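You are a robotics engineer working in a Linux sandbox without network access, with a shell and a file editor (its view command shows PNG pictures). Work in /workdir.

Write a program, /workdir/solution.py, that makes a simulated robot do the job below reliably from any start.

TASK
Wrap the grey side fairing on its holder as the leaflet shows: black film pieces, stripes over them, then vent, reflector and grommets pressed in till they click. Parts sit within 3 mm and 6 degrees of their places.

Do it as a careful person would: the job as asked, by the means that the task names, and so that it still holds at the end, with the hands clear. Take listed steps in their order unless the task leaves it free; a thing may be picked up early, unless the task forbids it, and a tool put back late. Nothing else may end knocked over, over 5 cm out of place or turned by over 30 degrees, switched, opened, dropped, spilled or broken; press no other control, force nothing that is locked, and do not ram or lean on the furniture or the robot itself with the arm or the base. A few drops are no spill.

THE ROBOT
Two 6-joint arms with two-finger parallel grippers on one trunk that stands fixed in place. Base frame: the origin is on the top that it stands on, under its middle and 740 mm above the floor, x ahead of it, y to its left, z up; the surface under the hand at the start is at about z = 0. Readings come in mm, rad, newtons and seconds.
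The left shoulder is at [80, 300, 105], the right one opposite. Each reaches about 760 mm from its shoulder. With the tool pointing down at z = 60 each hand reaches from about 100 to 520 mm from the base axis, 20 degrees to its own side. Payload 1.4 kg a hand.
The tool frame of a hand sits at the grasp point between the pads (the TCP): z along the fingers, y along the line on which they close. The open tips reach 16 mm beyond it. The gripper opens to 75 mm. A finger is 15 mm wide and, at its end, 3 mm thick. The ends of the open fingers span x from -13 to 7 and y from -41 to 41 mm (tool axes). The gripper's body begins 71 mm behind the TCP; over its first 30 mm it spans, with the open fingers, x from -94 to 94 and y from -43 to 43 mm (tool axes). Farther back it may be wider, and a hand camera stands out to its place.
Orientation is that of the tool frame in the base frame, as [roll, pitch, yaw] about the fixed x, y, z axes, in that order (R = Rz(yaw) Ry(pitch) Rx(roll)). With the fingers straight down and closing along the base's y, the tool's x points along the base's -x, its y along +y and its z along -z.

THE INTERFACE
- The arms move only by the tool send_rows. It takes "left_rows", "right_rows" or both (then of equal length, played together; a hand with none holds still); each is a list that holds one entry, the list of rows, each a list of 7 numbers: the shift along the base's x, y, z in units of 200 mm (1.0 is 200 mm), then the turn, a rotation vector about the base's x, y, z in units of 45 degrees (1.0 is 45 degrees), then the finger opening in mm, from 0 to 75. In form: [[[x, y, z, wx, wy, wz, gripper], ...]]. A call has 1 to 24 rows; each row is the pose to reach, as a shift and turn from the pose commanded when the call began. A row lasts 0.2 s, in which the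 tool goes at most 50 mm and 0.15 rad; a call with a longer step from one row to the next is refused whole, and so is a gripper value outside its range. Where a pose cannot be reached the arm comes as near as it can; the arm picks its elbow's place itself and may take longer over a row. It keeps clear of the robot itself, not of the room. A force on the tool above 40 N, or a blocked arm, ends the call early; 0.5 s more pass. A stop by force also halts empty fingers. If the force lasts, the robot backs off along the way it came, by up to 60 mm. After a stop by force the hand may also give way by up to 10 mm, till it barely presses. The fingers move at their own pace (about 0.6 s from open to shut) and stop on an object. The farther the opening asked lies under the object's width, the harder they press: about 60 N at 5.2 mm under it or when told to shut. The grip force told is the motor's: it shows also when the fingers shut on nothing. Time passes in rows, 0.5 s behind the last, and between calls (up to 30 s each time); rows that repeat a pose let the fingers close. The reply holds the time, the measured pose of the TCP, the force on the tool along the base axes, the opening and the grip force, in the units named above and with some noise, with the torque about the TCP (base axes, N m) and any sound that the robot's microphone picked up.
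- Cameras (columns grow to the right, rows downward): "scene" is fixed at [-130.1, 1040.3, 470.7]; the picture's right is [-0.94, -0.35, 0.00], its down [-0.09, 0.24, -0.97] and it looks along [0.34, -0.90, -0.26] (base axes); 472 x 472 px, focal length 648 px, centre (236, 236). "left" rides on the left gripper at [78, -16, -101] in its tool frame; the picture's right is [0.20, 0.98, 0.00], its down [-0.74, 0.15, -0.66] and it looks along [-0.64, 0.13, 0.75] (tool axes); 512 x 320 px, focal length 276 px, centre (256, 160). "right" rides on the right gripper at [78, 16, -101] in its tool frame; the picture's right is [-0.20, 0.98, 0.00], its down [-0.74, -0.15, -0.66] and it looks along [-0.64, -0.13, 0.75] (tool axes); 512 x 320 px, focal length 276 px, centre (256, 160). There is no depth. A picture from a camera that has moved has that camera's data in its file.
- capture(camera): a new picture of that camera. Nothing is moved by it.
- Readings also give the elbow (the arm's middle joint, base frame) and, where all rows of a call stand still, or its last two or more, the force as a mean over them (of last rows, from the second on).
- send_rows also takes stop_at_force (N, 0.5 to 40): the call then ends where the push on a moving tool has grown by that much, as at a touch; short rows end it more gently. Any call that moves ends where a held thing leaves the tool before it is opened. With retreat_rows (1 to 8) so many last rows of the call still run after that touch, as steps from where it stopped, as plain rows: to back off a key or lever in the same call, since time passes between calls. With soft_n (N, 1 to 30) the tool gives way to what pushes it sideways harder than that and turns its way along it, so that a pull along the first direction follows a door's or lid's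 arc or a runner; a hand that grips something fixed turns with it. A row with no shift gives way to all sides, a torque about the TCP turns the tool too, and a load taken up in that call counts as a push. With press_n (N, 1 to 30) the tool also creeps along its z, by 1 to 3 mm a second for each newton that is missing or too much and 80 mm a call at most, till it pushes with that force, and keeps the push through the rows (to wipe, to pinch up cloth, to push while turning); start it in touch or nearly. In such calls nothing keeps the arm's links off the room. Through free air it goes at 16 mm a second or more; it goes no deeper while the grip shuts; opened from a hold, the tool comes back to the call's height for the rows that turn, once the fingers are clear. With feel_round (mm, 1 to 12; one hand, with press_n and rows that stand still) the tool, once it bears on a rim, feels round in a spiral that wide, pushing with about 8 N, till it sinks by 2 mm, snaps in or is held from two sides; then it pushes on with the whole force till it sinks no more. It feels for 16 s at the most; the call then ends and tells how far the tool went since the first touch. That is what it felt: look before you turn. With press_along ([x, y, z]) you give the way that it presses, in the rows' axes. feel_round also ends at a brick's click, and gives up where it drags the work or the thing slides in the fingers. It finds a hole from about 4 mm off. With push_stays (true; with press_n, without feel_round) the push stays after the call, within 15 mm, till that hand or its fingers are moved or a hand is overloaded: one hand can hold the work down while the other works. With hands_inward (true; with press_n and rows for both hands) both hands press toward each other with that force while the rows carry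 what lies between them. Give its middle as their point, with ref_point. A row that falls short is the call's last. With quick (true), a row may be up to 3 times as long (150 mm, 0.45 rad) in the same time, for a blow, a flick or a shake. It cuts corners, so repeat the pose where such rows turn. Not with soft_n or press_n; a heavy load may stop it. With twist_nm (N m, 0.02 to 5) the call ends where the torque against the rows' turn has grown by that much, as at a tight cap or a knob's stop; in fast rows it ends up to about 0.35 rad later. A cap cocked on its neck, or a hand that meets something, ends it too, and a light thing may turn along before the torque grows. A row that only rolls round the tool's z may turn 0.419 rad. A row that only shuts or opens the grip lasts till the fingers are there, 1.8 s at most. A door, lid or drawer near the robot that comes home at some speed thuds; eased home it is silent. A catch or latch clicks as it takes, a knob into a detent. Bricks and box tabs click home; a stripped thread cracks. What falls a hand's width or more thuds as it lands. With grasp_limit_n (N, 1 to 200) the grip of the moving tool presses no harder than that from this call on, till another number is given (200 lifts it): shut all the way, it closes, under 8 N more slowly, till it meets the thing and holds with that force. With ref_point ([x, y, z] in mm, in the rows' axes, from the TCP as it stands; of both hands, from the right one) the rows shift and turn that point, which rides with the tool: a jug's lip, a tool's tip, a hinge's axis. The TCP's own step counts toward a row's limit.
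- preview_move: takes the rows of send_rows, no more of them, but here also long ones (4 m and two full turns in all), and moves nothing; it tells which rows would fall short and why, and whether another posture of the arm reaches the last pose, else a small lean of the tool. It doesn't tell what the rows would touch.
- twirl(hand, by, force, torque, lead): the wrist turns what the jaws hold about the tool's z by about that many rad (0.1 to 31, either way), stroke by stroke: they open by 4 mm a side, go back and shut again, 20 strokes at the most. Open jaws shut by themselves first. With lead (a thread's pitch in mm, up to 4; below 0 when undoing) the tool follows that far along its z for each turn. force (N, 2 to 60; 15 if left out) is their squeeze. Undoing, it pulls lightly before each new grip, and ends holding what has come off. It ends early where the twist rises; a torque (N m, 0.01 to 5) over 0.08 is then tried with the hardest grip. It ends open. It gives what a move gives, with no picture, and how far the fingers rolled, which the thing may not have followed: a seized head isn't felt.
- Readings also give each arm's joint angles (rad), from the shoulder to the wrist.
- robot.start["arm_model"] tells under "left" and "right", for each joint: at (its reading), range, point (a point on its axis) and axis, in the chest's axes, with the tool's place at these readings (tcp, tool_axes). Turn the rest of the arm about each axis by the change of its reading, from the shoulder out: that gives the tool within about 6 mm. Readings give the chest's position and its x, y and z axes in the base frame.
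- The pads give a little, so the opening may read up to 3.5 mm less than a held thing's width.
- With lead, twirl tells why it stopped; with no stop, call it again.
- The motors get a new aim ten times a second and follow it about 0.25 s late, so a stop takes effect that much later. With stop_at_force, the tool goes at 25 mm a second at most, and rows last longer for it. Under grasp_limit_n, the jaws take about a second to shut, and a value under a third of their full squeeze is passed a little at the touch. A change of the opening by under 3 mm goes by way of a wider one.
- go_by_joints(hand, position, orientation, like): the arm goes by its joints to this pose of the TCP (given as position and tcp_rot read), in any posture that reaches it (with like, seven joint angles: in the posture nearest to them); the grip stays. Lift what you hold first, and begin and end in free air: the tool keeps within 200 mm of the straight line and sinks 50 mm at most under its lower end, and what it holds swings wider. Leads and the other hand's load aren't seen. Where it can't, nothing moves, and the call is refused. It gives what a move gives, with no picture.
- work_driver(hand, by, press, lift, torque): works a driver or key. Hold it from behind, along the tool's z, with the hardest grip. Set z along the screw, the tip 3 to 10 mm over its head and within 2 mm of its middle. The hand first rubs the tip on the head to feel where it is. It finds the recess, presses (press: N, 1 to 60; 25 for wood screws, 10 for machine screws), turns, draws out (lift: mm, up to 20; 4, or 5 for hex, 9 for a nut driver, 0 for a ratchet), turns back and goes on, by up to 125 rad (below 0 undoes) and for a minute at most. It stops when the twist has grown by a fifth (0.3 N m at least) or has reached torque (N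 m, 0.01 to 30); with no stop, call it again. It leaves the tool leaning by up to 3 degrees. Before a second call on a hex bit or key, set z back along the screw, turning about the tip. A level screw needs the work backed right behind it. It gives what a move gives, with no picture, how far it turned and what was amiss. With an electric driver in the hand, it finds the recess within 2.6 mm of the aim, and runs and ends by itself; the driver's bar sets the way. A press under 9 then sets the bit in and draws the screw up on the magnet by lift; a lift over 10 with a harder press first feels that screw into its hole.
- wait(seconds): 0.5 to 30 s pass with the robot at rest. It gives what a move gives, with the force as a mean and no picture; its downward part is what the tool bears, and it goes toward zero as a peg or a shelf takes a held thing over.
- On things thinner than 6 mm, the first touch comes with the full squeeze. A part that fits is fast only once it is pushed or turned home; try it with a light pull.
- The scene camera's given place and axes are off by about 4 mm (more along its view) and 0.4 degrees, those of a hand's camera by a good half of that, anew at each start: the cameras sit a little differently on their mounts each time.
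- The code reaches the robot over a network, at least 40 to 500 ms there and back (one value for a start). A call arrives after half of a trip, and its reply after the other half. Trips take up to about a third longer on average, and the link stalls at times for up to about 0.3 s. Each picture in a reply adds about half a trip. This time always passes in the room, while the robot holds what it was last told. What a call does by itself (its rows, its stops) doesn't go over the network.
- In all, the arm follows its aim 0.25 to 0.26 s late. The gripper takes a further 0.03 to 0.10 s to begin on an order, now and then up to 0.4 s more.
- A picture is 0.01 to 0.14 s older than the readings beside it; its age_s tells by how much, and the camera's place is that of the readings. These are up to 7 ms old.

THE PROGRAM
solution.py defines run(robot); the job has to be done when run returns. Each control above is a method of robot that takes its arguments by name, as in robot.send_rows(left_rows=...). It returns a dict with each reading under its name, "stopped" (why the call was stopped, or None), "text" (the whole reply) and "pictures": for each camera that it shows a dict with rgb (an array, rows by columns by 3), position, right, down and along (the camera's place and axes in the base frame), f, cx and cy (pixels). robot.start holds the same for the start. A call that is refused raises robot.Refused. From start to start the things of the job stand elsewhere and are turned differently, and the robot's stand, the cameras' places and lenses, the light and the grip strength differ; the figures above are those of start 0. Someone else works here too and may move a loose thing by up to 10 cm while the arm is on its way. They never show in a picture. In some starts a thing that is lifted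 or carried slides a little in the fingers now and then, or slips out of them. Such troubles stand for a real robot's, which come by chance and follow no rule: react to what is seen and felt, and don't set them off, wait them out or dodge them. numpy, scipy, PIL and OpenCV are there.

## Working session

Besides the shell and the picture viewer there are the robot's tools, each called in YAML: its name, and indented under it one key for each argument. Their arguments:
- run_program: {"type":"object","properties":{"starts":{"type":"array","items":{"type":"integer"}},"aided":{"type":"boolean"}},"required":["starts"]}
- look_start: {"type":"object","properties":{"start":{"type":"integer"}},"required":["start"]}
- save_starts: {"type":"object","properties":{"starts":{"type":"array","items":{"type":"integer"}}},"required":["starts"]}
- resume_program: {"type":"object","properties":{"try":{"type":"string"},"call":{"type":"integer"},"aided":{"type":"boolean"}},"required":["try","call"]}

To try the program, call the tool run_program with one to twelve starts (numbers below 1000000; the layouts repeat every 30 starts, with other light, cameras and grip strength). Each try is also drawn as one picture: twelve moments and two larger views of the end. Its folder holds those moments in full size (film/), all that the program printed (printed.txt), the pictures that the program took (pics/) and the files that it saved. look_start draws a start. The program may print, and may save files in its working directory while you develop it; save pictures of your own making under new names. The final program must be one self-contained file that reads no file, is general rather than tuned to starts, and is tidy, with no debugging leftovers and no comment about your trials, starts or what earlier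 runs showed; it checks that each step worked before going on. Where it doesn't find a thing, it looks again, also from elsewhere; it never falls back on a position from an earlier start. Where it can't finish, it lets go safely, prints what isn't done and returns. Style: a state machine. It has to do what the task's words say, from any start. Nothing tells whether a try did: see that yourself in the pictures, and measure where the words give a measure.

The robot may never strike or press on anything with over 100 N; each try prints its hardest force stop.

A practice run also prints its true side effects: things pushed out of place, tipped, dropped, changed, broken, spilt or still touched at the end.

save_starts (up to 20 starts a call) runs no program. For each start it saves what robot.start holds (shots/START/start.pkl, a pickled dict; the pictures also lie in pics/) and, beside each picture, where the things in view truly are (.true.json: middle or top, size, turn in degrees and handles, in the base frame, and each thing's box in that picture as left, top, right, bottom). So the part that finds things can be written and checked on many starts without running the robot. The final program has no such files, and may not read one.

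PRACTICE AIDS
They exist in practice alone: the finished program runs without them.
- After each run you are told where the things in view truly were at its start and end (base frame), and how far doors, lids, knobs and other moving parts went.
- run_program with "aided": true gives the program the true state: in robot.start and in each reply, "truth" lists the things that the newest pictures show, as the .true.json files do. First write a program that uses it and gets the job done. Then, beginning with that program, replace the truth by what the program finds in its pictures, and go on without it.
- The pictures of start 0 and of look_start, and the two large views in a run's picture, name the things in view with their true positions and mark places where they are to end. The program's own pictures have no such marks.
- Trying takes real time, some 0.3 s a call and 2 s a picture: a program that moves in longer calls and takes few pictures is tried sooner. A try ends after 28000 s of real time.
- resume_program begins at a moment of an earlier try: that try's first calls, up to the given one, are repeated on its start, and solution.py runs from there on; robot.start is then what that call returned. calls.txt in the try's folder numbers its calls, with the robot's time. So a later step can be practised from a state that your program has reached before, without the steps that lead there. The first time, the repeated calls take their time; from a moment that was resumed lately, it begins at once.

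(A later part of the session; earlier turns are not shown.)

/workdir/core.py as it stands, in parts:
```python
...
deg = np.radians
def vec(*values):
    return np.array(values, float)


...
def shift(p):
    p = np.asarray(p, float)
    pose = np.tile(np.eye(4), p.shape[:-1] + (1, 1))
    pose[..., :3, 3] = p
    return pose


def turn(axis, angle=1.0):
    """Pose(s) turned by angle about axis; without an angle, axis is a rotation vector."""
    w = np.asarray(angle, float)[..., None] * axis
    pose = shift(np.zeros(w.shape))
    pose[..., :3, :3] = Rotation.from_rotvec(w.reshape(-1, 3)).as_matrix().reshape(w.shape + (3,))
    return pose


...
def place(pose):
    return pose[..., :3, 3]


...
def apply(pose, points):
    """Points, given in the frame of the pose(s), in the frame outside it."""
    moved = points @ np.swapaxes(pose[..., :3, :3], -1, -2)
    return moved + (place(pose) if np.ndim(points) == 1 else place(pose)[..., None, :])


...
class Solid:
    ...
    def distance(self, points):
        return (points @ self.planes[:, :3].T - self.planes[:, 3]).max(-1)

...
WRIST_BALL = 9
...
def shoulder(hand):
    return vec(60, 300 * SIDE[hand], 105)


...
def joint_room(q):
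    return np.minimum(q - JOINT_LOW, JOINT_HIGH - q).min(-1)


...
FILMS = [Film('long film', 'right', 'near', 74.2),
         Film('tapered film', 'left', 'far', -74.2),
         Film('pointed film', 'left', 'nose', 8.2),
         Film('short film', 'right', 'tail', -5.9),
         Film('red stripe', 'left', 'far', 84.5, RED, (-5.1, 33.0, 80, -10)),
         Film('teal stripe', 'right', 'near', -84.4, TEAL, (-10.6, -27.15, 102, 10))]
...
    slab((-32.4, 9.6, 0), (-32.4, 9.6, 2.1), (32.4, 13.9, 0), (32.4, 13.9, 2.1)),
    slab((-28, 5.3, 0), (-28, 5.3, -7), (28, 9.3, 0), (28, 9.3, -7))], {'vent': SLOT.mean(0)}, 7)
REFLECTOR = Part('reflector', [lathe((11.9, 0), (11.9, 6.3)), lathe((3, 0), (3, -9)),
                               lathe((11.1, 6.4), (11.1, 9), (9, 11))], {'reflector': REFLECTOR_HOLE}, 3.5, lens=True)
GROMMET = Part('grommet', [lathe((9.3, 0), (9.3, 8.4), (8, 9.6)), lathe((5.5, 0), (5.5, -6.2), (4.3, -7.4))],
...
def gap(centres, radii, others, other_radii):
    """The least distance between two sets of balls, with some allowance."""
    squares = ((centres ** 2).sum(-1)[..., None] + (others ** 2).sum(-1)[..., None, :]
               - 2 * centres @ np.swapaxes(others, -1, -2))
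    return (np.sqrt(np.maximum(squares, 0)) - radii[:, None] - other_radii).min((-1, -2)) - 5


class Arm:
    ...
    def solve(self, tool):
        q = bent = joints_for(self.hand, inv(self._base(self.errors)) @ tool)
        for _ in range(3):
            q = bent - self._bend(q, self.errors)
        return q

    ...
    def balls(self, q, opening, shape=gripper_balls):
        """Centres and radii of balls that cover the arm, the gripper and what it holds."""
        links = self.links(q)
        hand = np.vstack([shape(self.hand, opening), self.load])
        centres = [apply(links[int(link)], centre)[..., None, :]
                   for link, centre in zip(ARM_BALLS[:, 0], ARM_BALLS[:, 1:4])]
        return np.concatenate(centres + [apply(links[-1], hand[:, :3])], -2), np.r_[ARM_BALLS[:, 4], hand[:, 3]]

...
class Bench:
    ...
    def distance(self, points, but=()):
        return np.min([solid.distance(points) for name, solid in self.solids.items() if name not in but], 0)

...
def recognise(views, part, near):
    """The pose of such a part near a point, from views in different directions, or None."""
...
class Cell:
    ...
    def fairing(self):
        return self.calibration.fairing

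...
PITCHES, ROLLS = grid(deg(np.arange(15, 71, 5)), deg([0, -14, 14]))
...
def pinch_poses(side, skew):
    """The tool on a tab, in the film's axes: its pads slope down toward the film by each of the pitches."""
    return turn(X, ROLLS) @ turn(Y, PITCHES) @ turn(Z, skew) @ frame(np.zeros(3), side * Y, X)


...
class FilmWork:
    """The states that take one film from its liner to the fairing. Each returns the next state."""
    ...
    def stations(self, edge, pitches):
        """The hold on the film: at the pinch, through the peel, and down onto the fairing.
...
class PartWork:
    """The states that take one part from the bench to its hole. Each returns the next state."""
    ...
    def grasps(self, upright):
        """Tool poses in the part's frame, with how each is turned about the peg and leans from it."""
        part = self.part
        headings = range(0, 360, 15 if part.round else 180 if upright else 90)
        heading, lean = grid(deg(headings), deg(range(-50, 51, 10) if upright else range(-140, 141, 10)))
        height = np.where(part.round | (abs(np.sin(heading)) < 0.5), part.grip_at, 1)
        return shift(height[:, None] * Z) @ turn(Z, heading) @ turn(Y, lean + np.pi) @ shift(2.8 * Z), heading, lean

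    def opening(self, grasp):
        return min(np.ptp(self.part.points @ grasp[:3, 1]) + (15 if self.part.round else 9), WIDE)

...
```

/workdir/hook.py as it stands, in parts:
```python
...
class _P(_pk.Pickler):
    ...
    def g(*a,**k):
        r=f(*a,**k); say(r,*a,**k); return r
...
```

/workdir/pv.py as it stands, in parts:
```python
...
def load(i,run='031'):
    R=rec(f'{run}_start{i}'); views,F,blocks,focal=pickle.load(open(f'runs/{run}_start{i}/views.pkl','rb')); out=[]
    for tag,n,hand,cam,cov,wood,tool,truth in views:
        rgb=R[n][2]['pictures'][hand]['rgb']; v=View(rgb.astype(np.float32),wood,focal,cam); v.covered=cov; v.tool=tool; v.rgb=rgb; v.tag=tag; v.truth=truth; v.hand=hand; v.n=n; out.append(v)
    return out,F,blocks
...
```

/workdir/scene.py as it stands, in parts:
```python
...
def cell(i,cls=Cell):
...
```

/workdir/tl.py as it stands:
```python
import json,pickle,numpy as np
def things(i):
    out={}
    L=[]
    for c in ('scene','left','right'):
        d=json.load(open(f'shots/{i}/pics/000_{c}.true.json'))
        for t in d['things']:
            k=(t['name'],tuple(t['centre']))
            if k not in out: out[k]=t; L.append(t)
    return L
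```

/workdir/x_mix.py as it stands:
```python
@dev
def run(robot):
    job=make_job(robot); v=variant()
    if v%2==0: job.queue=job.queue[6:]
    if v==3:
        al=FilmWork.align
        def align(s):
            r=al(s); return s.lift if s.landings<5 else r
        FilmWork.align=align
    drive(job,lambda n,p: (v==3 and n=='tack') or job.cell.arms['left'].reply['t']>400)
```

```bash
cd /workdir; cat > t_why.py <<'E'
from scene import *
import collections
def terms(a,q,opening):
    c,r=a.balls(q,opening); d={n:(s.distance(c)-r).min(-1) for n,s in a.bench.solids.items() if n!='clutter'}
    ce,ra=a.balls(q,opening,gripper_bulk); hand=ce[:,WRIST_BALL:],ra[WRIST_BALL:]
    d['own']=np.minimum(gap(*hand,ce[:,:3],ra[:3]),gap(*hand,shoulder(a.hand)-np.outer((25,60),Z),vec(69,69))); d['joint']=100*(joint_room(q)-0.02); return d
def whyp(i,part,pose,up):
    c=cell(i); w=PartWork(c,part); w.pose=pose; g,h,l=w.grasps(up)
    for a in c.arms.values():
        T=pose@g; D=[terms(a,a.solve(T@shift(-k*Z)),w.opening(g[0])) for k in (0,28)]; d={n:np.minimum(D[0][n],D[1][n]) for n in D[0]}; m=np.min(list(d.values()),0)
        for k in np.argsort(-m)[:2]: print(i,a.hand,'z',T[k,:3,2],'x',T[k,:3,0],{n:round(v[k]) for n,v in d.items() if v[k]<5})
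if __name__=='__main__':
    U=lambda p,part,yaw=0,tilt=0: shift(p)@turn(Z,deg(yaw))@turn(X,deg(tilt))@shift(-part.middle)
    whyp(8,GROMMET,U((556,-523,9),GROMMET),True); whyp(23,GROMMET,U((429,-563,9),GROMMET),True)
    print([(t['name'],t['centre'],t['yaw'],t['size']) for i in (13,23,26) for t in cell(i).things if 'vent' in t['name'] or 'leaf' in t['name'] or 'rack' in t['name']])
    t=[t for t in cell(13).things if 'vent' in t['name']][0]; whyp(13,VENT,U(t['centre'],VENT,t['yaw']),True)
    from pv import load
    for i,part,key in ((2,GROMMET,(300,-295,9)),(24,REFLECTOR,(438,-51,9)),(1,GROMMET,(237,-228,13)),(16,GROMMET,(252,-364,10))):
        V,F,B=load(i); vs=[v for v in V if v.tag!='search' and v.tag[1]==key]; off=place(F)-place(cell(i).fairing); pose=shift(-off)@recognise(vs,part,vec(*key)+off); print('axis',pose[:3,2],apply(pose,part.middle))
        pose=shift(vec(*key)-apply(pose,part.middle))@pose; whyp(i,part,pose,False)
E
python3 t_why.py; python3 - <<'E'
import tl
print(sorted({(t['centre'][0]-0,t['centre'][1],t['yaw'],tuple(t['size']),i) for i in range(30) for t in tl.things(i) if 'leaflet' in t['name']},key=lambda x:x[-1]))
E
```

```text
8 left z [-0.17 -0.62 -0.77] x [-0.2  -0.74  0.64] {'bench': -31, 'fairing': -14, 'holder': -25, 'board': -14, 'right block': -14, 'joint': -31}
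8 left z [ 0.2  -0.74 -0.64] x [-0.17  0.62 -0.77] {'bench': -33, 'fairing': -32, 'holder': -28, 'board': 4, 'right block': -24, 'joint': -18}
8 right z [ 0.48  0.13 -0.87] x [-0.84 -0.22 -0.5 ] {'back': 2, 'panels': -6, 'rolls': 2, 'right block': -5}
8 right z [ 0.62  0.17 -0.77] x [-0.74 -0.2  -0.64] {'back': 3, 'panels': -9, 'right block': -5}
23 left z [ 0.62 -0.17 -0.77] x [ 0.74 -0.2   0.64] {'bench': -31, 'fairing': -21, 'holder': -24, 'joint': -18}
23 left z [ 0.2  -0.74 -0.64] x [-0.17  0.62 -0.77] {'bench': -31, 'fairing': -29, 'holder': -32, 'right block': -1, 'joint': -18}
23 right z [ 0.  0. -1.] x [-1.  0. -0.] {'panels': -2, 'right block': -8, 'joint': 0}
23 right z [ 0.17  0.   -0.98] x [-0.98  0.   -0.17] {'panels': -2, 'right block': -8}
[('black vent grille', [149.0, 255.0, 10.0], 45.0, [65.0, 28.0, 19.0]), ('black vent grille', [175.0, 14.0, 10.0], 165.0, [65.0, 28.0, 19.0]), ('slotted rack', [385.0, -665.0, 9.0], -90.0, [124.0, 274.0, 18.0]), ('black vent grille', [427.0, -18.0, 11.0], -90.0, [65.0, 28.0, 19.0])]
13 left z [-0.35 -0.35 -0.87] x [-0.61 -0.61  0.5 ] {'left block': 3, 'own': -4}
13 left z [-0.24 -0.24 -0.94] x [-0.66 -0.66  0.34] {'own': -8}
13 right z [ 0.  0. -1.] x [-0.71 -0.71 -0.  ] {'bench': -11, 'pole': -9, 'joint': -18}
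13 right z [ 0.12  0.12 -0.98] x [-0.7  -0.7  -0.17] {'bench': -4, 'pole': -19, 'joint': -18}
axis [ 0.96 -0.26  0.  ] [ 303.42 -290.62    3.31]
2 left z [ 0.22 -0.51 -0.83] x [ 0.95 -0.1   0.3 ] {'bench': -4, 'joint': -4}
2 left z [ 0.38 -0.52 -0.77] x [-0.9   0.01 -0.44] {'bench': -5}
2 right z [ 0.34 -0.05 -0.94] x [-0.9   0.26 -0.34] {'bench': 4}
2 right z [ 0.49 -0.09 -0.86] x [-0.83  0.25 -0.5 ] {'bench': 3}
axis [-0.69  0.05  0.72] [440.98 -52.61   3.68]
24 left z [ 0.55 -0.06 -0.83] x [-0.83 -0.06 -0.55] {'bench': 4, 'fairing': 4, 'holder': 5, 'board': 3}
24 left z [ 0.4  -0.07 -0.91] x [-0.92 -0.05 -0.4 ] {'bench': 4, 'board': 2}
24 right z [ 0.55 -0.06 -0.83] x [-0.83 -0.06 -0.55] {'bench': 4, 'holder': 5, 'board': 3}
24 right z [ 0.4  -0.07 -0.91] x [-0.92 -0.05 -0.4 ] {'bench': 4, 'board': 2}
axis [-0.96 -0.26 -0.05] [ 239.08 -226.38   11.53]
1 left z [ 0.1  -0.2  -0.97] x [-0.96 -0.26 -0.05] {}
1 left z [-0.06 -0.24 -0.97] x [ 0.97  0.22 -0.12] {}
1 right z [ 0.04  0.05 -1.  ] x [-0.96 -0.26 -0.05] {}
1 right z [-0.13  0.01 -0.99] x [-0.96 -0.27  0.12] {}
axis [1.   0.08 0.01] [ 253.97 -370.44   13.93]
16 left z [ 0.06 -0.7  -0.71] x [1.   0.08 0.01] {'bench': -6, 'pole': 0}
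16 left z [-0.11 -0.7  -0.7 ] x [ 0.99 -0.05 -0.11] {'bench': -7, 'right block': 0}
16 right z [ 0.01  0.01 -1.  ] x [-1.   -0.08 -0.01] {}
16 right z [-0.16 -0.01 -0.99] x [-0.98 -0.08  0.16] {}
[(669.0, -130.0, -90.0, (420.0, 193.0, 265.0), 15), (619.0, -130.0, -90.0, (420.0, 193.0, 265.0), 20), (669.0, -130.0, -90.0, (420.0, 193.0, 265.0), 24)]
```

```bash
cd /workdir; cat > t_why2.py <<'E'
from t_why import *
import sys
c=cell(int(sys.argv[1])); w=FilmWork(c,FILMS[int(sys.argv[2])]); a=w.holder; res=[]
for skew,edge,side in itertools.product(range(-50,51,10),(1,),(1,-1)):
    T=w.stations(edge,PITCHES)@pinch_poses(side,deg(skew)); rows=[]
    for k in range(7):
        d=terms(a,a.solve(T[k]),44 if k==0 else 0)
        if k==0:
            d2=terms(a,a.solve(T[0]@shift(-30*Z)),44); d={n:np.minimum(d[n],d2[n]) for n in d}; d['pitch']=np.where((PITCHES>deg(24))&(PITCHES<deg(66)),9,-99)
        m=np.min(list(d.values()),0); j=m.argmax(); rows.append((m[j],k,min(d,key=lambda n:d[n][j]),round(np.degrees(PITCHES[j]))))
    res.append((min(rows),skew,side))
for r in sorted(res,reverse=True)[:5]: print(r)
print(c.blocks[a.hand][:3,3],c.fairing[:3,3])
E
python3 t_why2.py 9 1
```

```text
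((np.float64(-1.2912100589920854), 0, 'joint', 65), -10, -1)
((np.float64(-2.0881620968697483), 6, 'joint', 30), 30, 1)
((np.float64(-7.014500506119801), 3, 'joint', 20), 40, 1)
((np.float64(-10.185207725877554), 6, 'left block', 20), 20, 1)
((np.float64(-13.546447672238623), 0, 'joint', 65), 0, -1)
[392. 385.   0.] [318.  59.   0.]
```

```bash
cd /workdir; ls; wc -l src/*.py hook.py x_mix.py
```

```text
__pycache__
ba0.py
ba1.pkl
ba1.py
blk.py
build.py
cal3.py
cnt
core.py
fake.py
fg.py
fing.py
fing2.py
gm.py
hook.py
k0.py
kin1.py
lg.sh
lib.py
mont.py
pics
plan.npy
plan.py
pm.py
prevql.pkl
pv.py
rd.py
replay.py
runs
scene.py
sh.py
shots
shots.py
solution.py
src
start0
t1.py
t_parts.py
t_plan.py
t_prev.py
t_prev2.py
t_prev3.py
t_prev4.py
t_rec.py
t_why.py
t_why2.py
tl.py
v
vis.py
x_all.py
x_look.py
x_mix.py
x_peel.py
x_prev.py
x_stick.py
x_survey.py
zs.py
  144 src/a_head.py
   94 src/b_arm.py
  232 src/c_see.py
  148 src/d_things.py
  427 src/e_robot.py
  175 src/f_find.py
  105 src/g_cell.py
  283 src/h_film.py
  296 src/i_part.py
   34 src/j_job.py
   80 hook.py
   10 x_mix.py
 2028 total
```

```bash
cd /workdir; cat src/a_head.py src/b_arm.py
```

```text
"""Wraps the grey side fairing: four black films, two stripes, then vent, reflector and grommets.

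The job is a state machine (class Job, at the end). Everything is found with the hand cameras by
fitting shape models to edges in the pictures; the fits to the fairing also calibrate the arms.
Lengths are in mm, angles in rad, poses are 4 x 4 matrices in the base frame. A tool pose has
its origin between the fingertips.
"""
import copy
import functools
import itertools

import cv2
import numpy as np
from scipy.sparse.csgraph import dijkstra
from scipy.spatial.transform import Rotation

# ---------------------------------------------------------------------------------- geometry

X, Y, Z = np.eye(3)
deg = np.radians


def vec(*values):
    return np.array(values, float)


def norm(v):
    return np.linalg.norm(v, axis=-1)


def unit(v):
    return v / np.maximum(norm(v), 1e-9)[..., None]


def shift(p):
    p = np.asarray(p, float)
    pose = np.tile(np.eye(4), p.shape[:-1] + (1, 1))
    pose[..., :3, 3] = p
    return pose


def turn(axis, angle=1.0):
    """Pose(s) turned by angle about axis; without an angle, axis is a rotation vector."""
    w = np.asarray(angle, float)[..., None] * axis
    pose = shift(np.zeros(w.shape))
    pose[..., :3, :3] = Rotation.from_rotvec(w.reshape(-1, 3)).as_matrix().reshape(w.shape + (3,))
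    return pose


def frame(origin, x, z):
    """Pose(s) with this z axis and an x axis as near to x as can be."""
    origin, x, z = np.broadcast_arrays(origin, x, unit(z))
    y = unit(np.cross(z, x))
    pose = shift(origin)
    pose[..., :3, :3] = np.stack([np.cross(y, z), y, z], -1)
    return pose


def place(pose):
    return pose[..., :3, 3]


def rotvec(pose):
    r = pose[..., :3, :3]
    return Rotation.from_matrix(r.reshape(-1, 3, 3)).as_rotvec().reshape(r.shape[:-1])


def inv(pose):
    return np.linalg.inv(pose)


def apply(pose, points):
    """Points, given in the frame of the pose(s), in the frame outside it."""
    moved = points @ np.swapaxes(pose[..., :3, :3], -1, -2)
    return moved + (place(pose) if np.ndim(points) == 1 else place(pose)[..., None, :])


def nudge(step):
    """The small pose with this shift and rotation vector."""
    return shift(step[..., :3]) @ turn(step[..., 3:])


def step_of(pose):
    return np.concatenate([place(pose), rotvec(pose)], -1)


def spaced(a, b, spacing, least=1):
    """Evenly spaced fractions of the way from a to b, without the start."""
    count = max(least, int(np.ceil(norm(np.subtract(b, a)) / spacing)))
    return np.arange(1, count + 1) / count


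def between(a, b, fractions):
    """Poses on the straight way from pose a to pose b."""
    poses = turn(rotvec(b @ inv(a)), fractions) @ a
    poses[..., :3, 3] = place(a) + np.asarray(fractions)[..., None] * (place(b) - place(a))
    return poses


def line_through(poses):
    """Poses close together on the straight lines from the first pose through the others."""
    return np.concatenate([between(a, b, spaced(place(a), place(b), 6, 3)) for a, b in zip(poses, poses[1:])])


def grid(*axes):
    """All combinations of the values, as one flat array for each axis."""
    return [a.ravel() for a in np.meshgrid(*axes, indexing='ij')]


def corners(low, high):
    return np.array(list(itertools.product(*zip(low, high))), float)


def sides(polygon):
    return zip(polygon, np.roll(polygon, -1, 0))


class Solid:
    """A convex body, given by its planes (outward normal, offset)."""

    def __init__(self, planes):
        self.planes = np.asarray(planes, float)

    @classmethod
    def box(cls, low, high):
        return cls(np.c_[np.vstack([np.eye(3), -np.eye(3)]), np.r_[high, np.negative(low)]])

    def at(self, pose):
        normals = self.planes[:, :3] @ pose[:3, :3].T
        return Solid(np.c_[normals, self.planes[:, 3] + normals @ place(pose)])

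    def distance(self, points):
        return (points @ self.planes[:, :3].T - self.planes[:, 3]).max(-1)

    def hides(self, points, eye, slack=0.4):
        """Which points lie behind the body, seen from eye."""
        out = points @ self.planes[:, :3].T - self.planes[:, 3] + slack
        rate = (eye - points) @ self.planes[:, :3].T
        cross = -out / np.where(abs(rate) < 1e-9, 1e-9, rate)
        enter = np.where(rate < 0, cross, 0).max(-1)
        leave = np.where(rate >= 0, cross, 1).min(-1)
        return np.maximum(enter, 0) < np.minimum(leave, 1)


# --------------------------------------------------------------------------- shape of an arm

SIDE = {'left': 1, 'right': -1}
JOINT_AXES = (Z, Y, Y, Y, X, Z)
JOINT_LOW = vec(-2.58, -1.535, 0.40, -1.535, -1.535, -2.059)
JOINT_HIGH = vec(2.58, 2.059, 3.054, 1.535, 1.535, 2.059)
LINKS = np.array([(20, 0, 0), (0, 0, 264.03), (-60.03, 0, 245), (0, 0, 74.04), (0, 0, 0)], float)
WRIST_TO_TIP = vec(44, 0, 182.28)
TIP_TO_TCP = shift([0, 0, -16])
LINK_MASSES = ((1, 1.4, (0, 0, 132)), (2, 1.0, (-30, 0, 122)), (3, 0.45, (0, 0, 37)),
               (4, 0.4, (0, 0, 0)), (5, 0.7, (15, 0, 70)))
# Balls (link, x, y, z, radius) that cover the arm behind the gripper.
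ARM_BALLS = np.array([(1, 0, 0, 90, 48), (1, 0, 0, 150, 48), (1, 0, 0, 210, 52), (2, -15, 0, 0, 68),
                      (2, -60, 0, 50, 52), (2, -60, 0, 105, 44), (2, -60, 0, 155, 42),
                      (2, -60, 0, 200, 42), (3, 0, 0, 0, 50), (3, -62, 0, 66, 54),
                      (5, 0, 0, -5, 40), (5, 0, 0, 28, 38), (5, 0, 0, 60, 38)], float)
WRIST_BALL = 9
# Cuts through a finger of the shut gripper: z, then from where to where it reaches in x and in y.
FINGER = np.array([(0, -6, 5.6, 0.2, 3.1), (-21.3, -24, 5.7, 0.4, 5.4), (-51, -51, 6.3, 2.4, 16.7),
                   (-61, -66, 6, 2, 25), (-68, -90, 6, 0, 28), (-82, -93, 6, 0, 28)])
GRIPPER_BODY = ((-93, -44, -102), (5, 44, -80))


def shoulder(hand):
    return vec(60, 300 * SIDE[hand], 105)


def link_poses(hand, q):
    """Poses of the six links and, last, of the tool, for joint angles q[..., 6]."""
    poses = [shift(shoulder(hand)) @ turn(Z, q[..., 0])]
    for joint in range(1, 6):
        poses.append(poses[-1] @ shift(LINKS[joint - 1]) @ turn(JOINT_AXES[joint], q[..., joint]))
    return poses + [poses[-1] @ shift(WRIST_TO_TIP)]


def joints_for(hand, tool):
    """Joint angles that put the tool at the pose(s); out of reach, the elbow is past its limit."""
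    wrist = apply(tool, -WRIST_TO_TIP) - shoulder(hand)
    swing = np.arctan2(wrist[..., 1], wrist[..., 0])
    m = turn(Z, -swing) @ tool
    pitch = (np.arctan2(m[..., 0, 2], m[..., 2, 2]) + 1) % (2 * np.pi) - 1
    out = norm(wrist[..., :2]) - LINKS[0, 0] - LINKS[3, 2] * np.sin(pitch)
    up = wrist[..., 2] - LINKS[3, 2] * np.cos(pitch)
    upper, fore = norm(LINKS[1:3])
    bend = np.arccos(np.clip((out ** 2 + up ** 2 - upper ** 2 - fore ** 2) / (2 * upper * fore), -1, 1))
    lift = np.arctan2(out, up) - np.arctan2(fore * np.sin(bend), upper + fore * np.cos(bend))
    elbow = bend - np.arctan2(LINKS[2, 0], LINKS[2, 2])
    return np.stack([swing, lift, elbow, pitch - lift - elbow, np.arcsin(np.clip(-m[..., 1, 2], -1, 1)),
                     np.arctan2(m[..., 1, 0], m[..., 1, 1])], -1)


def joint_room(q):
    return np.minimum(q - JOINT_LOW, JOINT_HIGH - q).min(-1)


def gravity_torques(hand, q):
    poses = link_poses(hand, q)
    torques = np.zeros(q.shape)
    for link, mass, centre in LINK_MASSES:
        centre = apply(poses[link], vec(*centre))
        for joint in range(1, link + 1):
            moment = np.cross(centre - place(poses[joint]), -9.81e-3 * mass * Z)
            torques[..., joint] += (moment * (poses[joint][..., :3, :3] @ JOINT_AXES[joint])).sum(-1)
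    return torques


def finger_pieces(opening):
    """Convex pieces (their corners, tool frame) of both fingers, from the tips back."""
    pieces = []
    for sign in (1, -1):
        rings = [[(x, sign * (opening / 2 + y), z) for x in (x0, x1) for y in (y0, y1)]
                 for z, x0, x1, y0, y1 in FINGER]
        pieces += [np.array(a + b) for a, b in zip(rings, rings[1:])]
    return pieces


def gripper_balls(hand, opening):
    """Balls (x, y, z, radius; tool frame) on the gripper, with more room the farther from the tips."""
    balls = []
    for z in (0, -4, -9, -16, -25, -36, -48, -60, -68, -80):
        x0, x1, y0, y1 = (np.interp(-z, -FINGER[:, 0], column) for column in FINGER.T[1:])
        for x in np.linspace(x0, x1, 2 + int((x1 - x0) / 24)):
            balls += [(x, sign * (opening / 2 + y), z, -0.07 * z) for sign in (1, -1) for y in (y0, y1)]
    balls += [(x, y, -92, 16) for x in (-86, -57, -29, 0) for y in (-36, 0, 36)]
    side = SIDE[hand]
    return np.array(balls + [(81, -16 * side, -122, 24), (45, -12 * side, -126, 14), (10, -6 * side, -128, 14)])


def gripper_bulk(hand, opening):
    """Coarser balls on the gripper, as wide as the robot's guard against meeting itself takes it."""
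    return np.array([(-48, 0, -72, 73), (81, -17 * SIDE[hand], -126, 34), (35, -10 * SIDE[hand], -126, 16)]
                    + [(x, sign * opening / 2, z, r) for x, z, r in ((0, -6, 5), (-8, -22, 15)) for sign in (1, -1)])
```

```bash
cd /workdir; cat src/c_see.py src/d_things.py
```

```text
# ---------------------------------------------------------------------------------- pictures

WIDTH, HEIGHT = 512, 320
WOOD = vec(1.22, 1.04, 0.74)
# What marks an edge: weights on the rise, from inside to outside, of brightness, warmth and redness.
DARK = [(3.3, 0, 0)] * 2
BRIGHT = [(-3.3, 0, 0)] * 2
CREASE = [(9, 0, 0), (-9, 0, 0)]
GREY = [(0, 3.5, 0)] * 2
WOODEN = [(0, -3.5, 0)] * 2
FINGER_EDGE = [(3.3, 0, 0), (0, 3.5, 0)]
RED = [(0, 0, -1.5)] * 2
TEAL = [(0, 0, 1.8)] * 2
ORANGE = [(0, -1.2, 0)] * 2


def sample(image, pixels):
    """The image at pixels[n, ..., 2]."""
    flat = (pixels.reshape(len(pixels), -1, 2) - 0.5).astype(np.float32)
    values = cv2.remap(image, flat[..., 0], flat[..., 1], cv2.INTER_LINEAR, borderMode=cv2.BORDER_REPLICATE)
    return values.reshape(pixels.shape[:-1] + image.shape[2:])


def fill(image, polygon, value=1):
    points = np.round((np.clip(polygon, -4000, 4000) - 0.5) * 8).astype(np.int32)
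    cv2.fillConvexPoly(image, cv2.convexHull(points), value, cv2.LINE_8, 3)


def wood_colour(rgb):
    """Colour of the bench in this picture, or None if too little of it shows."""
    pixels = cv2.blur(rgb, (3, 3))[::3, ::3].reshape(-1, 3) + 3.0
    warm, red = np.log(pixels[:, 0] / pixels[:, 2]), np.log(pixels[:, 0] / pixels[:, 1])
    wood = (warm > 0.34) & (warm < 0.75) & (red > 0.08) & (red < 0.36) & (pixels[:, 1] > 30)
    return np.median(pixels[wood], 0) if wood.mean() > 0.05 else None


class View:
    """A picture as brightness (the bench is 1), warmth and redness, with its camera's pose."""

    def __init__(self, rgb, wood, focal, camera):
        r, g, b = cv2.split((rgb * (WOOD / wood)).astype(np.float32))
        self.layers = np.dstack([(r + g + b) / 3, cv2.GaussianBlur(r - b, (0, 0), 0.6),
                                 cv2.GaussianBlur(r - g, (0, 0), 0.6)])
        self.focal, self.camera = focal, camera
        self.covered = np.zeros((HEIGHT, WIDTH), np.uint8)

    @property
    def eye(self):
        return place(self.camera)

    def depth(self, points):
        return (points - self.eye) @ self.camera[:3, 2]

    def project(self, points):
        p = (points - self.eye) @ self.camera[:3, :3]
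        return p[..., :2] / np.maximum(p[..., 2:], 1) * self.focal + (WIDTH / 2, HEIGHT / 2)

    def ray(self, pixels):
        flat = (pixels - vec(WIDTH / 2, HEIGHT / 2)) / self.focal
        return unit(flat @ self.camera[:3, :2].T + self.camera[:3, 2])

    def on_level(self, pixels, z):
        ray = self.ray(pixels)
        return self.eye + ray * (z - self.eye[2]) / np.minimum(ray[..., 2:], -1e-3)

    def shows(self, points, border=3):
        """Which points are in the picture and not behind the robot."""
        pixels = self.project(points)
        inside = ((pixels > border) & (pixels < (WIDTH - border, HEIGHT - border))).all(-1)
        column, row = np.moveaxis(np.where(inside[..., None], pixels, 0).astype(int), -1, 0)
        return inside & (self.depth(points) > 20) & (self.covered[row, column] == 0)

    def cover(self, pieces, grow):
        mask = np.zeros_like(self.covered)
        for piece in pieces:
            if self.depth(piece).max() > 10:
                fill(mask, self.project(piece))
        self.covered |= cv2.dilate(mask, np.ones((2 * grow + 1,) * 2, np.uint8))

    def colours(self, pixels=None):
        """Brightness, and warmth and redness relative to it, at the pixels or in the whole picture."""
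        smooth = cv2.GaussianBlur(self.layers, (0, 0), 0.8)
        light, warm, red = np.moveaxis(smooth if pixels is None else sample(smooth, pixels), -1, 0)
        return light, warm / (light + 0.1), red / (light + 0.1)


class Edges:
    """Points on a model's edges, each with its direction, the way out and the kind of its contrast."""

    def __init__(self, points, along, outward, kinds):
        self.points, self.along, self.outward = points, along, outward
        self.kinds = np.broadcast_to(kinds, (len(points), 2, 3))

    def __getitem__(self, chosen):
        return Edges(self.points[chosen], self.along[chosen], self.outward[chosen], self.kinds[chosen])

    def __len__(self):
        return len(self.points)

    @classmethod
    def join(cls, several):
        return cls(*(np.concatenate([getattr(e, name) for e in several])
                     for name in ('points', 'along', 'outward', 'kinds')))

    @classmethod
    def line(cls, a, b, kind, spacing, up=Z):
        """The edge from a to b of a face that lies on its left."""
        t = spaced(a, b, spacing, 2)[:-1, None]
        along = np.tile(unit(b - a), (len(t), 1))
        return cls(a + t * (b - a), along, unit(np.cross(along, up)), kind)

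    @classmethod
    def polygon(cls, points, kind, spacing, up=Z):
        return cls.join([cls.line(a, b, kind, spacing, up) for a, b in sides(points)])

    @classmethod
    def circle(cls, centre, radius, kind, count=12):
        outward = apply(turn(Z, np.arange(count) * 2 * np.pi / count), X)
        return cls(centre + radius * outward, np.cross(Z, outward), outward, kind)

    @classmethod
    def outline(cls, pieces, kinds, view, pose, spacing=2.5):
        """The silhouette of convex pieces at that pose, a point every few pixels."""
        flat = [view.project(apply(pose, piece)) for piece in pieces]
        hulls = [cv2.convexHull(u.astype(np.float32), returnPoints=False)[:, 0] for u in flat]
        eye = apply(inv(pose), view.eye)
        found = []
        for piece, u, hull, kind in zip(pieces, flat, hulls, kinds):
            following = np.roll(hull, -1)
            ends = np.r_[0, np.cumsum(norm(u[following] - u[hull]))]
            at = np.arange(spacing / 2, min(ends[-1], 3000), spacing)
            k = np.searchsorted(ends, at) - 1
            a, b = piece[hull[k]], piece[following[k]]
            points = a + ((at - ends[k]) / np.diff(ends)[k])[:, None] * (b - a)
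            found.append(cls(points, unit(b - a), unit(np.cross(b - a, points - eye)), kind))
        edges = cls.join(found)
        pixel = np.median(norm(edges.points - eye)) / view.focal
        probe = view.project(apply(pose, edges.points + 1.5 * pixel * edges.outward))
        free = np.ones(len(edges), bool)
        for u, hull in zip(flat, hulls):
            a, side = u[hull], u[np.roll(hull, -1)] - u[hull]
            off = probe[:, None] - a
            free &= (side[:, 0] * off[..., 1] - side[:, 1] * off[..., 0]).min(1) < 0
        return edges[free]

    def at(self, pose):
        r = pose[:3, :3].T
        return Edges(apply(pose, self.points), self.along @ r, self.outward @ r, self.kinds)

    def facing(self, eye):
        return (unit(eye - self.points) * self.outward).sum(-1)


def search_edges(view, edges, reach):
    """Looks across each edge for its contrast: the edge's normal in the picture, how many pixels
    out the contrast lies, and whether it was found."""
    pixels = view.project(edges.points)
    along = unit(view.project(edges.points + 0.5 * edges.along) - pixels)
    normal = along[:, ::-1] * (1, -1)
    normal *= np.sign(((view.project(edges.points + 0.5 * edges.outward) - pixels) * normal).sum(1))[:, None]
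    offsets = np.arange(-reach - 1.5, reach + 1.6, 0.5)
    spots = pixels[:, None] + offsets[:, None] * normal[:, None]
    profile = sample(view.layers, spots[:, :, None] + vec(-1, 0, 1)[:, None] * along[:, None, None]).mean(2)
    rise, offsets = profile[:, 4:] - profile[:, :-4], offsets[2:-2]
    score = np.einsum('nsc,nkc->nsk', rise, edges.kinds).max(-1)
    contrast = score / (0.5 * (profile[:, 4:, 0] + profile[:, :-4, 0]) + 0.15)
    peak = (score[:, 1:-1] >= score[:, :-2]) & (score[:, 1:-1] >= score[:, 2:])
    liking = np.minimum(contrast, 1.2 + 0.2 * contrast) * np.exp(-0.5 * (offsets / reach) ** 2)
    best = np.argmax(liking[:, 1:-1] * peak, 1) + 1
    rows = np.arange(len(best))
    before, here, after = (score[rows, best + k] for k in (-1, 0, 1))
    fine = 0.25 * (before - after) / np.minimum(before - 2 * here + after, -1e-6)
    return normal, offsets[best] + np.clip(fine, -0.5, 0.5), peak[rows, best - 1] & (contrast[rows, best] > 0.35)


class Fit:
    """Fits a model's pose to the edges in some views.

    edges_in(view, pose) gives the edges, in the model's frame, that the view should show. spread is
    how far the pose may stray from the first guess (shift and turn, model axes), and reaches are
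    the search widths in pixels, one for each round.
    """

    def __init__(self, views, edges_in, pose, spread, reaches):
        guess, prior = pose, np.diag(1 / np.square(spread))
        self.pose, self.seen, self.found, self.info = pose, 0, 0, np.zeros((6, 6))
        for reach in reaches:
            rows = [self._measure(view, edges_in(view, self.pose), reach) for view in views]
            slopes, misses, found = (np.concatenate(column) for column in zip(*rows))
            strayed, step = step_of(inv(guess) @ self.pose), np.zeros(6)
            for scale in (reach / 2, reach / 3, reach / 5, reach / 5):
                weights = found / (1 + ((misses - slopes @ step) / scale) ** 2) / max(0.6, reach / 3) ** 2
                self.info = (slopes.T * weights) @ slopes
                step = np.linalg.solve(self.info + prior, slopes.T @ (weights * misses) - prior @ strayed)
            self.pose = self.pose @ nudge(step)
            self.seen, self.found = len(found), int((found & (abs(misses - slopes @ step) < 1)).sum())
        self.share = self.found / max(self.seen, 1)

    def _measure(self, view, edges, reach):
        edges = edges[view.shows(apply(self.pose, edges.points))]
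        if not len(edges):
            return np.zeros((0, 6)), np.zeros(0), np.zeros(0, bool)
        placed = edges.at(self.pose)
        normal, misses, found = search_edges(view, placed, reach)
        pixels = view.project(placed.points)
        slope = np.stack([((view.project(placed.points + 0.1 * axis) - pixels) * normal).sum(1) / 0.1
                          for axis in self.pose[:3, :3].T], 1)
        return np.c_[slope, np.cross(edges.points, slope)], misses, found


def match_plan(view, z, low, high, evidence, pattern, headings, cell=4.0):
    """Finds a pattern on the level z within an area: its best pose and how well it matches.

    evidence(light, warm, red) rates the picture's colours; pattern holds (polygon, weight) pairs,
    each drawn over the ones before it.
    """
    x, y = np.meshgrid(np.arange(low[0], high[0], cell), np.arange(low[1], high[1], cell))
    points = np.dstack([x, y, np.full(x.shape, z)])
    plan = (evidence(*view.colours(view.project(points))) * view.shows(points)).astype(np.float32)
    half = int(max(norm(polygon[:, :2]).max() for polygon, _ in pattern) / cell) + 1
    best = (None, -np.inf)
    for heading in headings:
        kernel = np.zeros((2 * half + 1,) * 2, np.float32)
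        for polygon, weight in pattern:
            fill(kernel, apply(turn(Z, heading), polygon)[:, :2] / cell + half + 0.5, weight)
        score = cv2.filter2D(plan, -1, kernel / abs(kernel).sum(), borderType=cv2.BORDER_CONSTANT)
        spot = np.unravel_index(score.argmax(), score.shape)
        if score[spot] > best[1]:
            best = shift(points[spot] * (1, 1, 0)) @ turn(Z, heading), score[spot]
    return best


# ---------------------------------------------------------------------- shapes of the things

# The fairing's frame: x from nose to tail, y away from the robot, z up from the bench.
TOP = np.array([(-58.6, -13.9, 42), (43.2, -13.9, 42), (43.2, 19.8, 42), (-58.6, 19.8, 42)])
RIM = np.array([(-136.2, 9.4, 25.0), (-95.9, -38.0, 33.8), (-86.4, -49.3, 30.0), (39.6, -57.1, 27.3),
                (74.8, -39.0, 33.5), (105.5, -23.2, 25.2), (95.2, 42.8, 28.0), (77.1, 45.2, 32.9),
                (-40.5, 61.1, 27.2), (-85.9, 36.5, 36.0)])
FOOT = RIM[[0, 2, 3, 5, 6, 8]] * (1, 1, 0) + (0, 0, 13)
FACETS = {'near': np.vstack([TOP[0], RIM[1:5], TOP[1]]), 'tail': np.vstack([TOP[1], RIM[4:8], TOP[2]]),
          'far': np.vstack([TOP[2], RIM[7:], TOP[3]]), 'nose': np.vstack([TOP[3], RIM[9], RIM[:2], TOP[0]])}
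SLOT = np.array([(-50.4, -3.2, 42), (7.5, -7.2, 42), (7.5, 12.7, 42), (-50.4, 8.7, 42)])
REFLECTOR_HOLE = vec(27.35, 2.77, 42)
LUG_HOLES = np.array([(29.4, 68.3, 24.1), (122.05, 10.5, 24.1), (-52.4, -68.0, 24.1)])
TRAY = np.array([(-1, -1, 0), (1, -1, 0), (1, 1, 0), (-1, 1, 0)]) * (148, 94, 0) + (0, 0, 20)


def plane_through(polygon):
    normal = unit(np.cross(polygon, np.roll(polygon, -1, 0)).sum(0))
    return np.r_[normal, normal @ polygon.mean(0)]


def wall(a, b):
    normal = unit(np.cross(b - a, Z))
    return np.r_[normal, normal @ a]


def inset(polygon, margin):
    walls = np.array([wall(a, b) for a, b in sides(polygon)])
    return np.array([np.r_[np.linalg.solve([u[:2], v[:2]], [u[3] - margin, v[3] - margin]), 0]
                     for u, v in zip(np.roll(walls, 1, 0), walls)])


FAIRING = Solid([plane_through(face) for face in (TOP, *FACETS.values())] + [wall(a, b) for a, b in sides(FOOT)])


class Film:
    """A film piece. Its frame lies in its middle, with x pointing away from the tab.

    target is its place on the fairing, on_liner its place on its hand's liner block, and held is
    the x to which the fingertips reach on its tab.
    """

    def __init__(self, name, hand, facet, lane, kind=DARK, stripe=None):
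        self.name, self.hand, self.facet, self.kind = name, hand, facet, kind
        plane = plane_through(FACETS[facet])
        self.target = frame(FACETS[facet].mean(0), SIDE[hand] * X, plane[:3])
        if stripe is None:
            outline = inset(apply(inv(self.target), FACETS[facet]) * (1, 1, 0), 1.5)
            middle = (outline.min(0) + outline.max(0)) / 2
            self.outline, self.target = outline - middle, self.target @ shift(middle)
        else:
            x, y, length, slant = stripe
            self.target[:3, 3] = x, y, (plane[3] - plane[:2] @ (x, y)) / plane[2]
            self.outline = np.array([(u * (length - abs(slant)) / 2 + v * slant / 2, 6 * v, 0)
                                     for u, v in ((-1, -1), (1, -1), (1, 1), (-1, 1))])
        self.length = np.ptp(self.outline[:, 0])
        self.on_liner = shift([self.length / 2 - 108, lane, 70.5])
        self.held = 16 - self.length / 2
        self.wide, self.broad = stripe is None, np.ptp(self.outline[:, 1]) > 55

    def span(self, x):
        """From where to where in y the film reaches at x."""
        ys = [a[1] + (b[1] - a[1]) * (x - a[0]) / (b[0] - a[0]) for a, b in sides(self.outline)
              if (a[0] - x) * (b[0] - x) < 0]
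        return min(ys), max(ys)

    def hold(self, edge):
        """Where the tab is pinched: in its middle, or near its edge (+1 or -1 in y) if it is wide."""
        low, high = self.span(self.held - 4)
        return vec(self.held, (low + high) / 2 + edge * max((high - low) / 2 - 13.5, 0), 0)

    def spots(self, spacing, margin):
        """Points all over the film, row after row from the tab on."""
        ends = vec(margin - self.length / 2), vec(self.length / 2 - margin)
        points = []
        for k, x in enumerate(ends[0] + np.r_[0, spaced(*ends, spacing)] * (ends[1] - ends[0])):
            low, high = self.span(x)
            half = max((high - low) / 2 - margin, 0)
            ys = (low + high) / 2 + (np.linspace(-half, half, 1 + int(np.ceil(2 * half / spacing))) if half > 3 else 0)
            points += [(x, y, 0) for y in np.atleast_1d(ys)[::(-1) ** k]]
        return np.array(points)


FILMS = [Film('long film', 'right', 'near', 74.2),
         Film('tapered film', 'left', 'far', -74.2),
         Film('pointed film', 'left', 'nose', 8.2),
         Film('short film', 'right', 'tail', -5.9),
         Film('red stripe', 'left', 'far', 84.5, RED, (-5.1, 33.0, 80, -10)),
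         Film('teal stripe', 'right', 'near', -84.4, TEAL, (-10.6, -27.15, 102, 10))]

# A liner block's frame: x from the edge with the tabs to the back, z up from the bench.
LINER = np.array([(-1, -1, 0), (1, -1, 0), (1, 1, 0), (-1, 1, 0)]) * (82.3, 102.5, 0) + (0, 0, 70)


def lathe(*rings):
    """The corners of a round convex body with these (radius, z) rings."""
    circle = apply(turn(Z, np.arange(20) * np.pi / 10), X)
    return np.vstack([radius * circle + z * Z for radius, z in rings])


def slab(*corner_pairs):
    """The corners of a convex body: each (x, y, z) and its mirror image in y."""
    return np.vstack([corner_pairs, np.multiply(corner_pairs, (1, -1, 1))])


class Part:
    """A kind of press-in part. Its frame lies under its head, with the peg along -z.

    The first of its convex pieces is the one that the pads hold, at the height grip_at.
    """

    def __init__(self, name, pieces, places, grip_at, lens=False, bore=0):
        self.name, self.pieces, self.places, self.grip_at = name, pieces, places, grip_at
        self.lens, self.bore = lens, bore
        points = np.vstack(pieces)
        self.low, self.high = points.min(0), points.max(0)
        self.middle, self.radius = (self.low + self.high) / 2, norm(self.high - self.low) / 2
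        self.points, self.depth = points, -self.low[2]
        self.round = self.high[0] < 1.2 * self.high[1]
        if self.round:
            tilts = [(heading, tilt, 0) for tilt in range(0, 181, 18)
                     for heading in 360 * spaced([0], [360 * np.sin(deg(tilt))], 18)]
        else:
            tilts = itertools.product(range(0, 360, 10), [0], range(0, 360, 30))
        self.attitudes = np.array([turn(Z, a) @ turn(Y, b) @ turn(X, c) for a, b, c in deg(list(tilts))])

    def edges(self, view, pose):
        edges = Edges.outline(self.pieces, [DARK] * len(self.pieces), view, pose)
        sight = unit(apply(inv(pose), view.eye))[2]
        if self.lens and sight > 0:
            return Edges.join([edges[edges.points[:, 2] < 6.3], Edges.outline(self.pieces[-1:], [ORANGE], view, pose)])
        if self.bore and abs(sight) > 0.5:
            return Edges.join([edges, Edges.circle((self.high if sight > 0 else self.low) * Z, self.bore, DARK, 10)])
        return edges


LOUVRES = [slab((x - 3, w, 2.1), (x + 3, w, 2.1), (x + 1.4, w, 11.9), (x + 2.1, w, 11.9))
           for x, w in np.linspace((-24.2, 5.6), (23.8, 9.2), 7)]
VENT = Part('vent', [*np.roll(LOUVRES, 4, 0),
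    slab((-32.4, 9.6, 0), (-32.4, 9.6, 2.1), (32.4, 13.9, 0), (32.4, 13.9, 2.1)),
    slab((-28, 5.3, 0), (-28, 5.3, -7), (28, 9.3, 0), (28, 9.3, -7))], {'vent': SLOT.mean(0)}, 7)
REFLECTOR = Part('reflector', [lathe((11.9, 0), (11.9, 6.3)), lathe((3, 0), (3, -9)),
                               lathe((11.1, 6.4), (11.1, 9), (9, 11))], {'reflector': REFLECTOR_HOLE}, 3.5, lens=True)
GROMMET = Part('grommet', [lathe((9.3, 0), (9.3, 8.4), (8, 9.6)), lathe((5.5, 0), (5.5, -6.2), (4.3, -7.4))],
               {f'grommet {k + 1}': hole for k, hole in enumerate(LUG_HOLES)}, 4.5, bore=2.5)
PARTS = [VENT, REFLECTOR, GROMMET]
```

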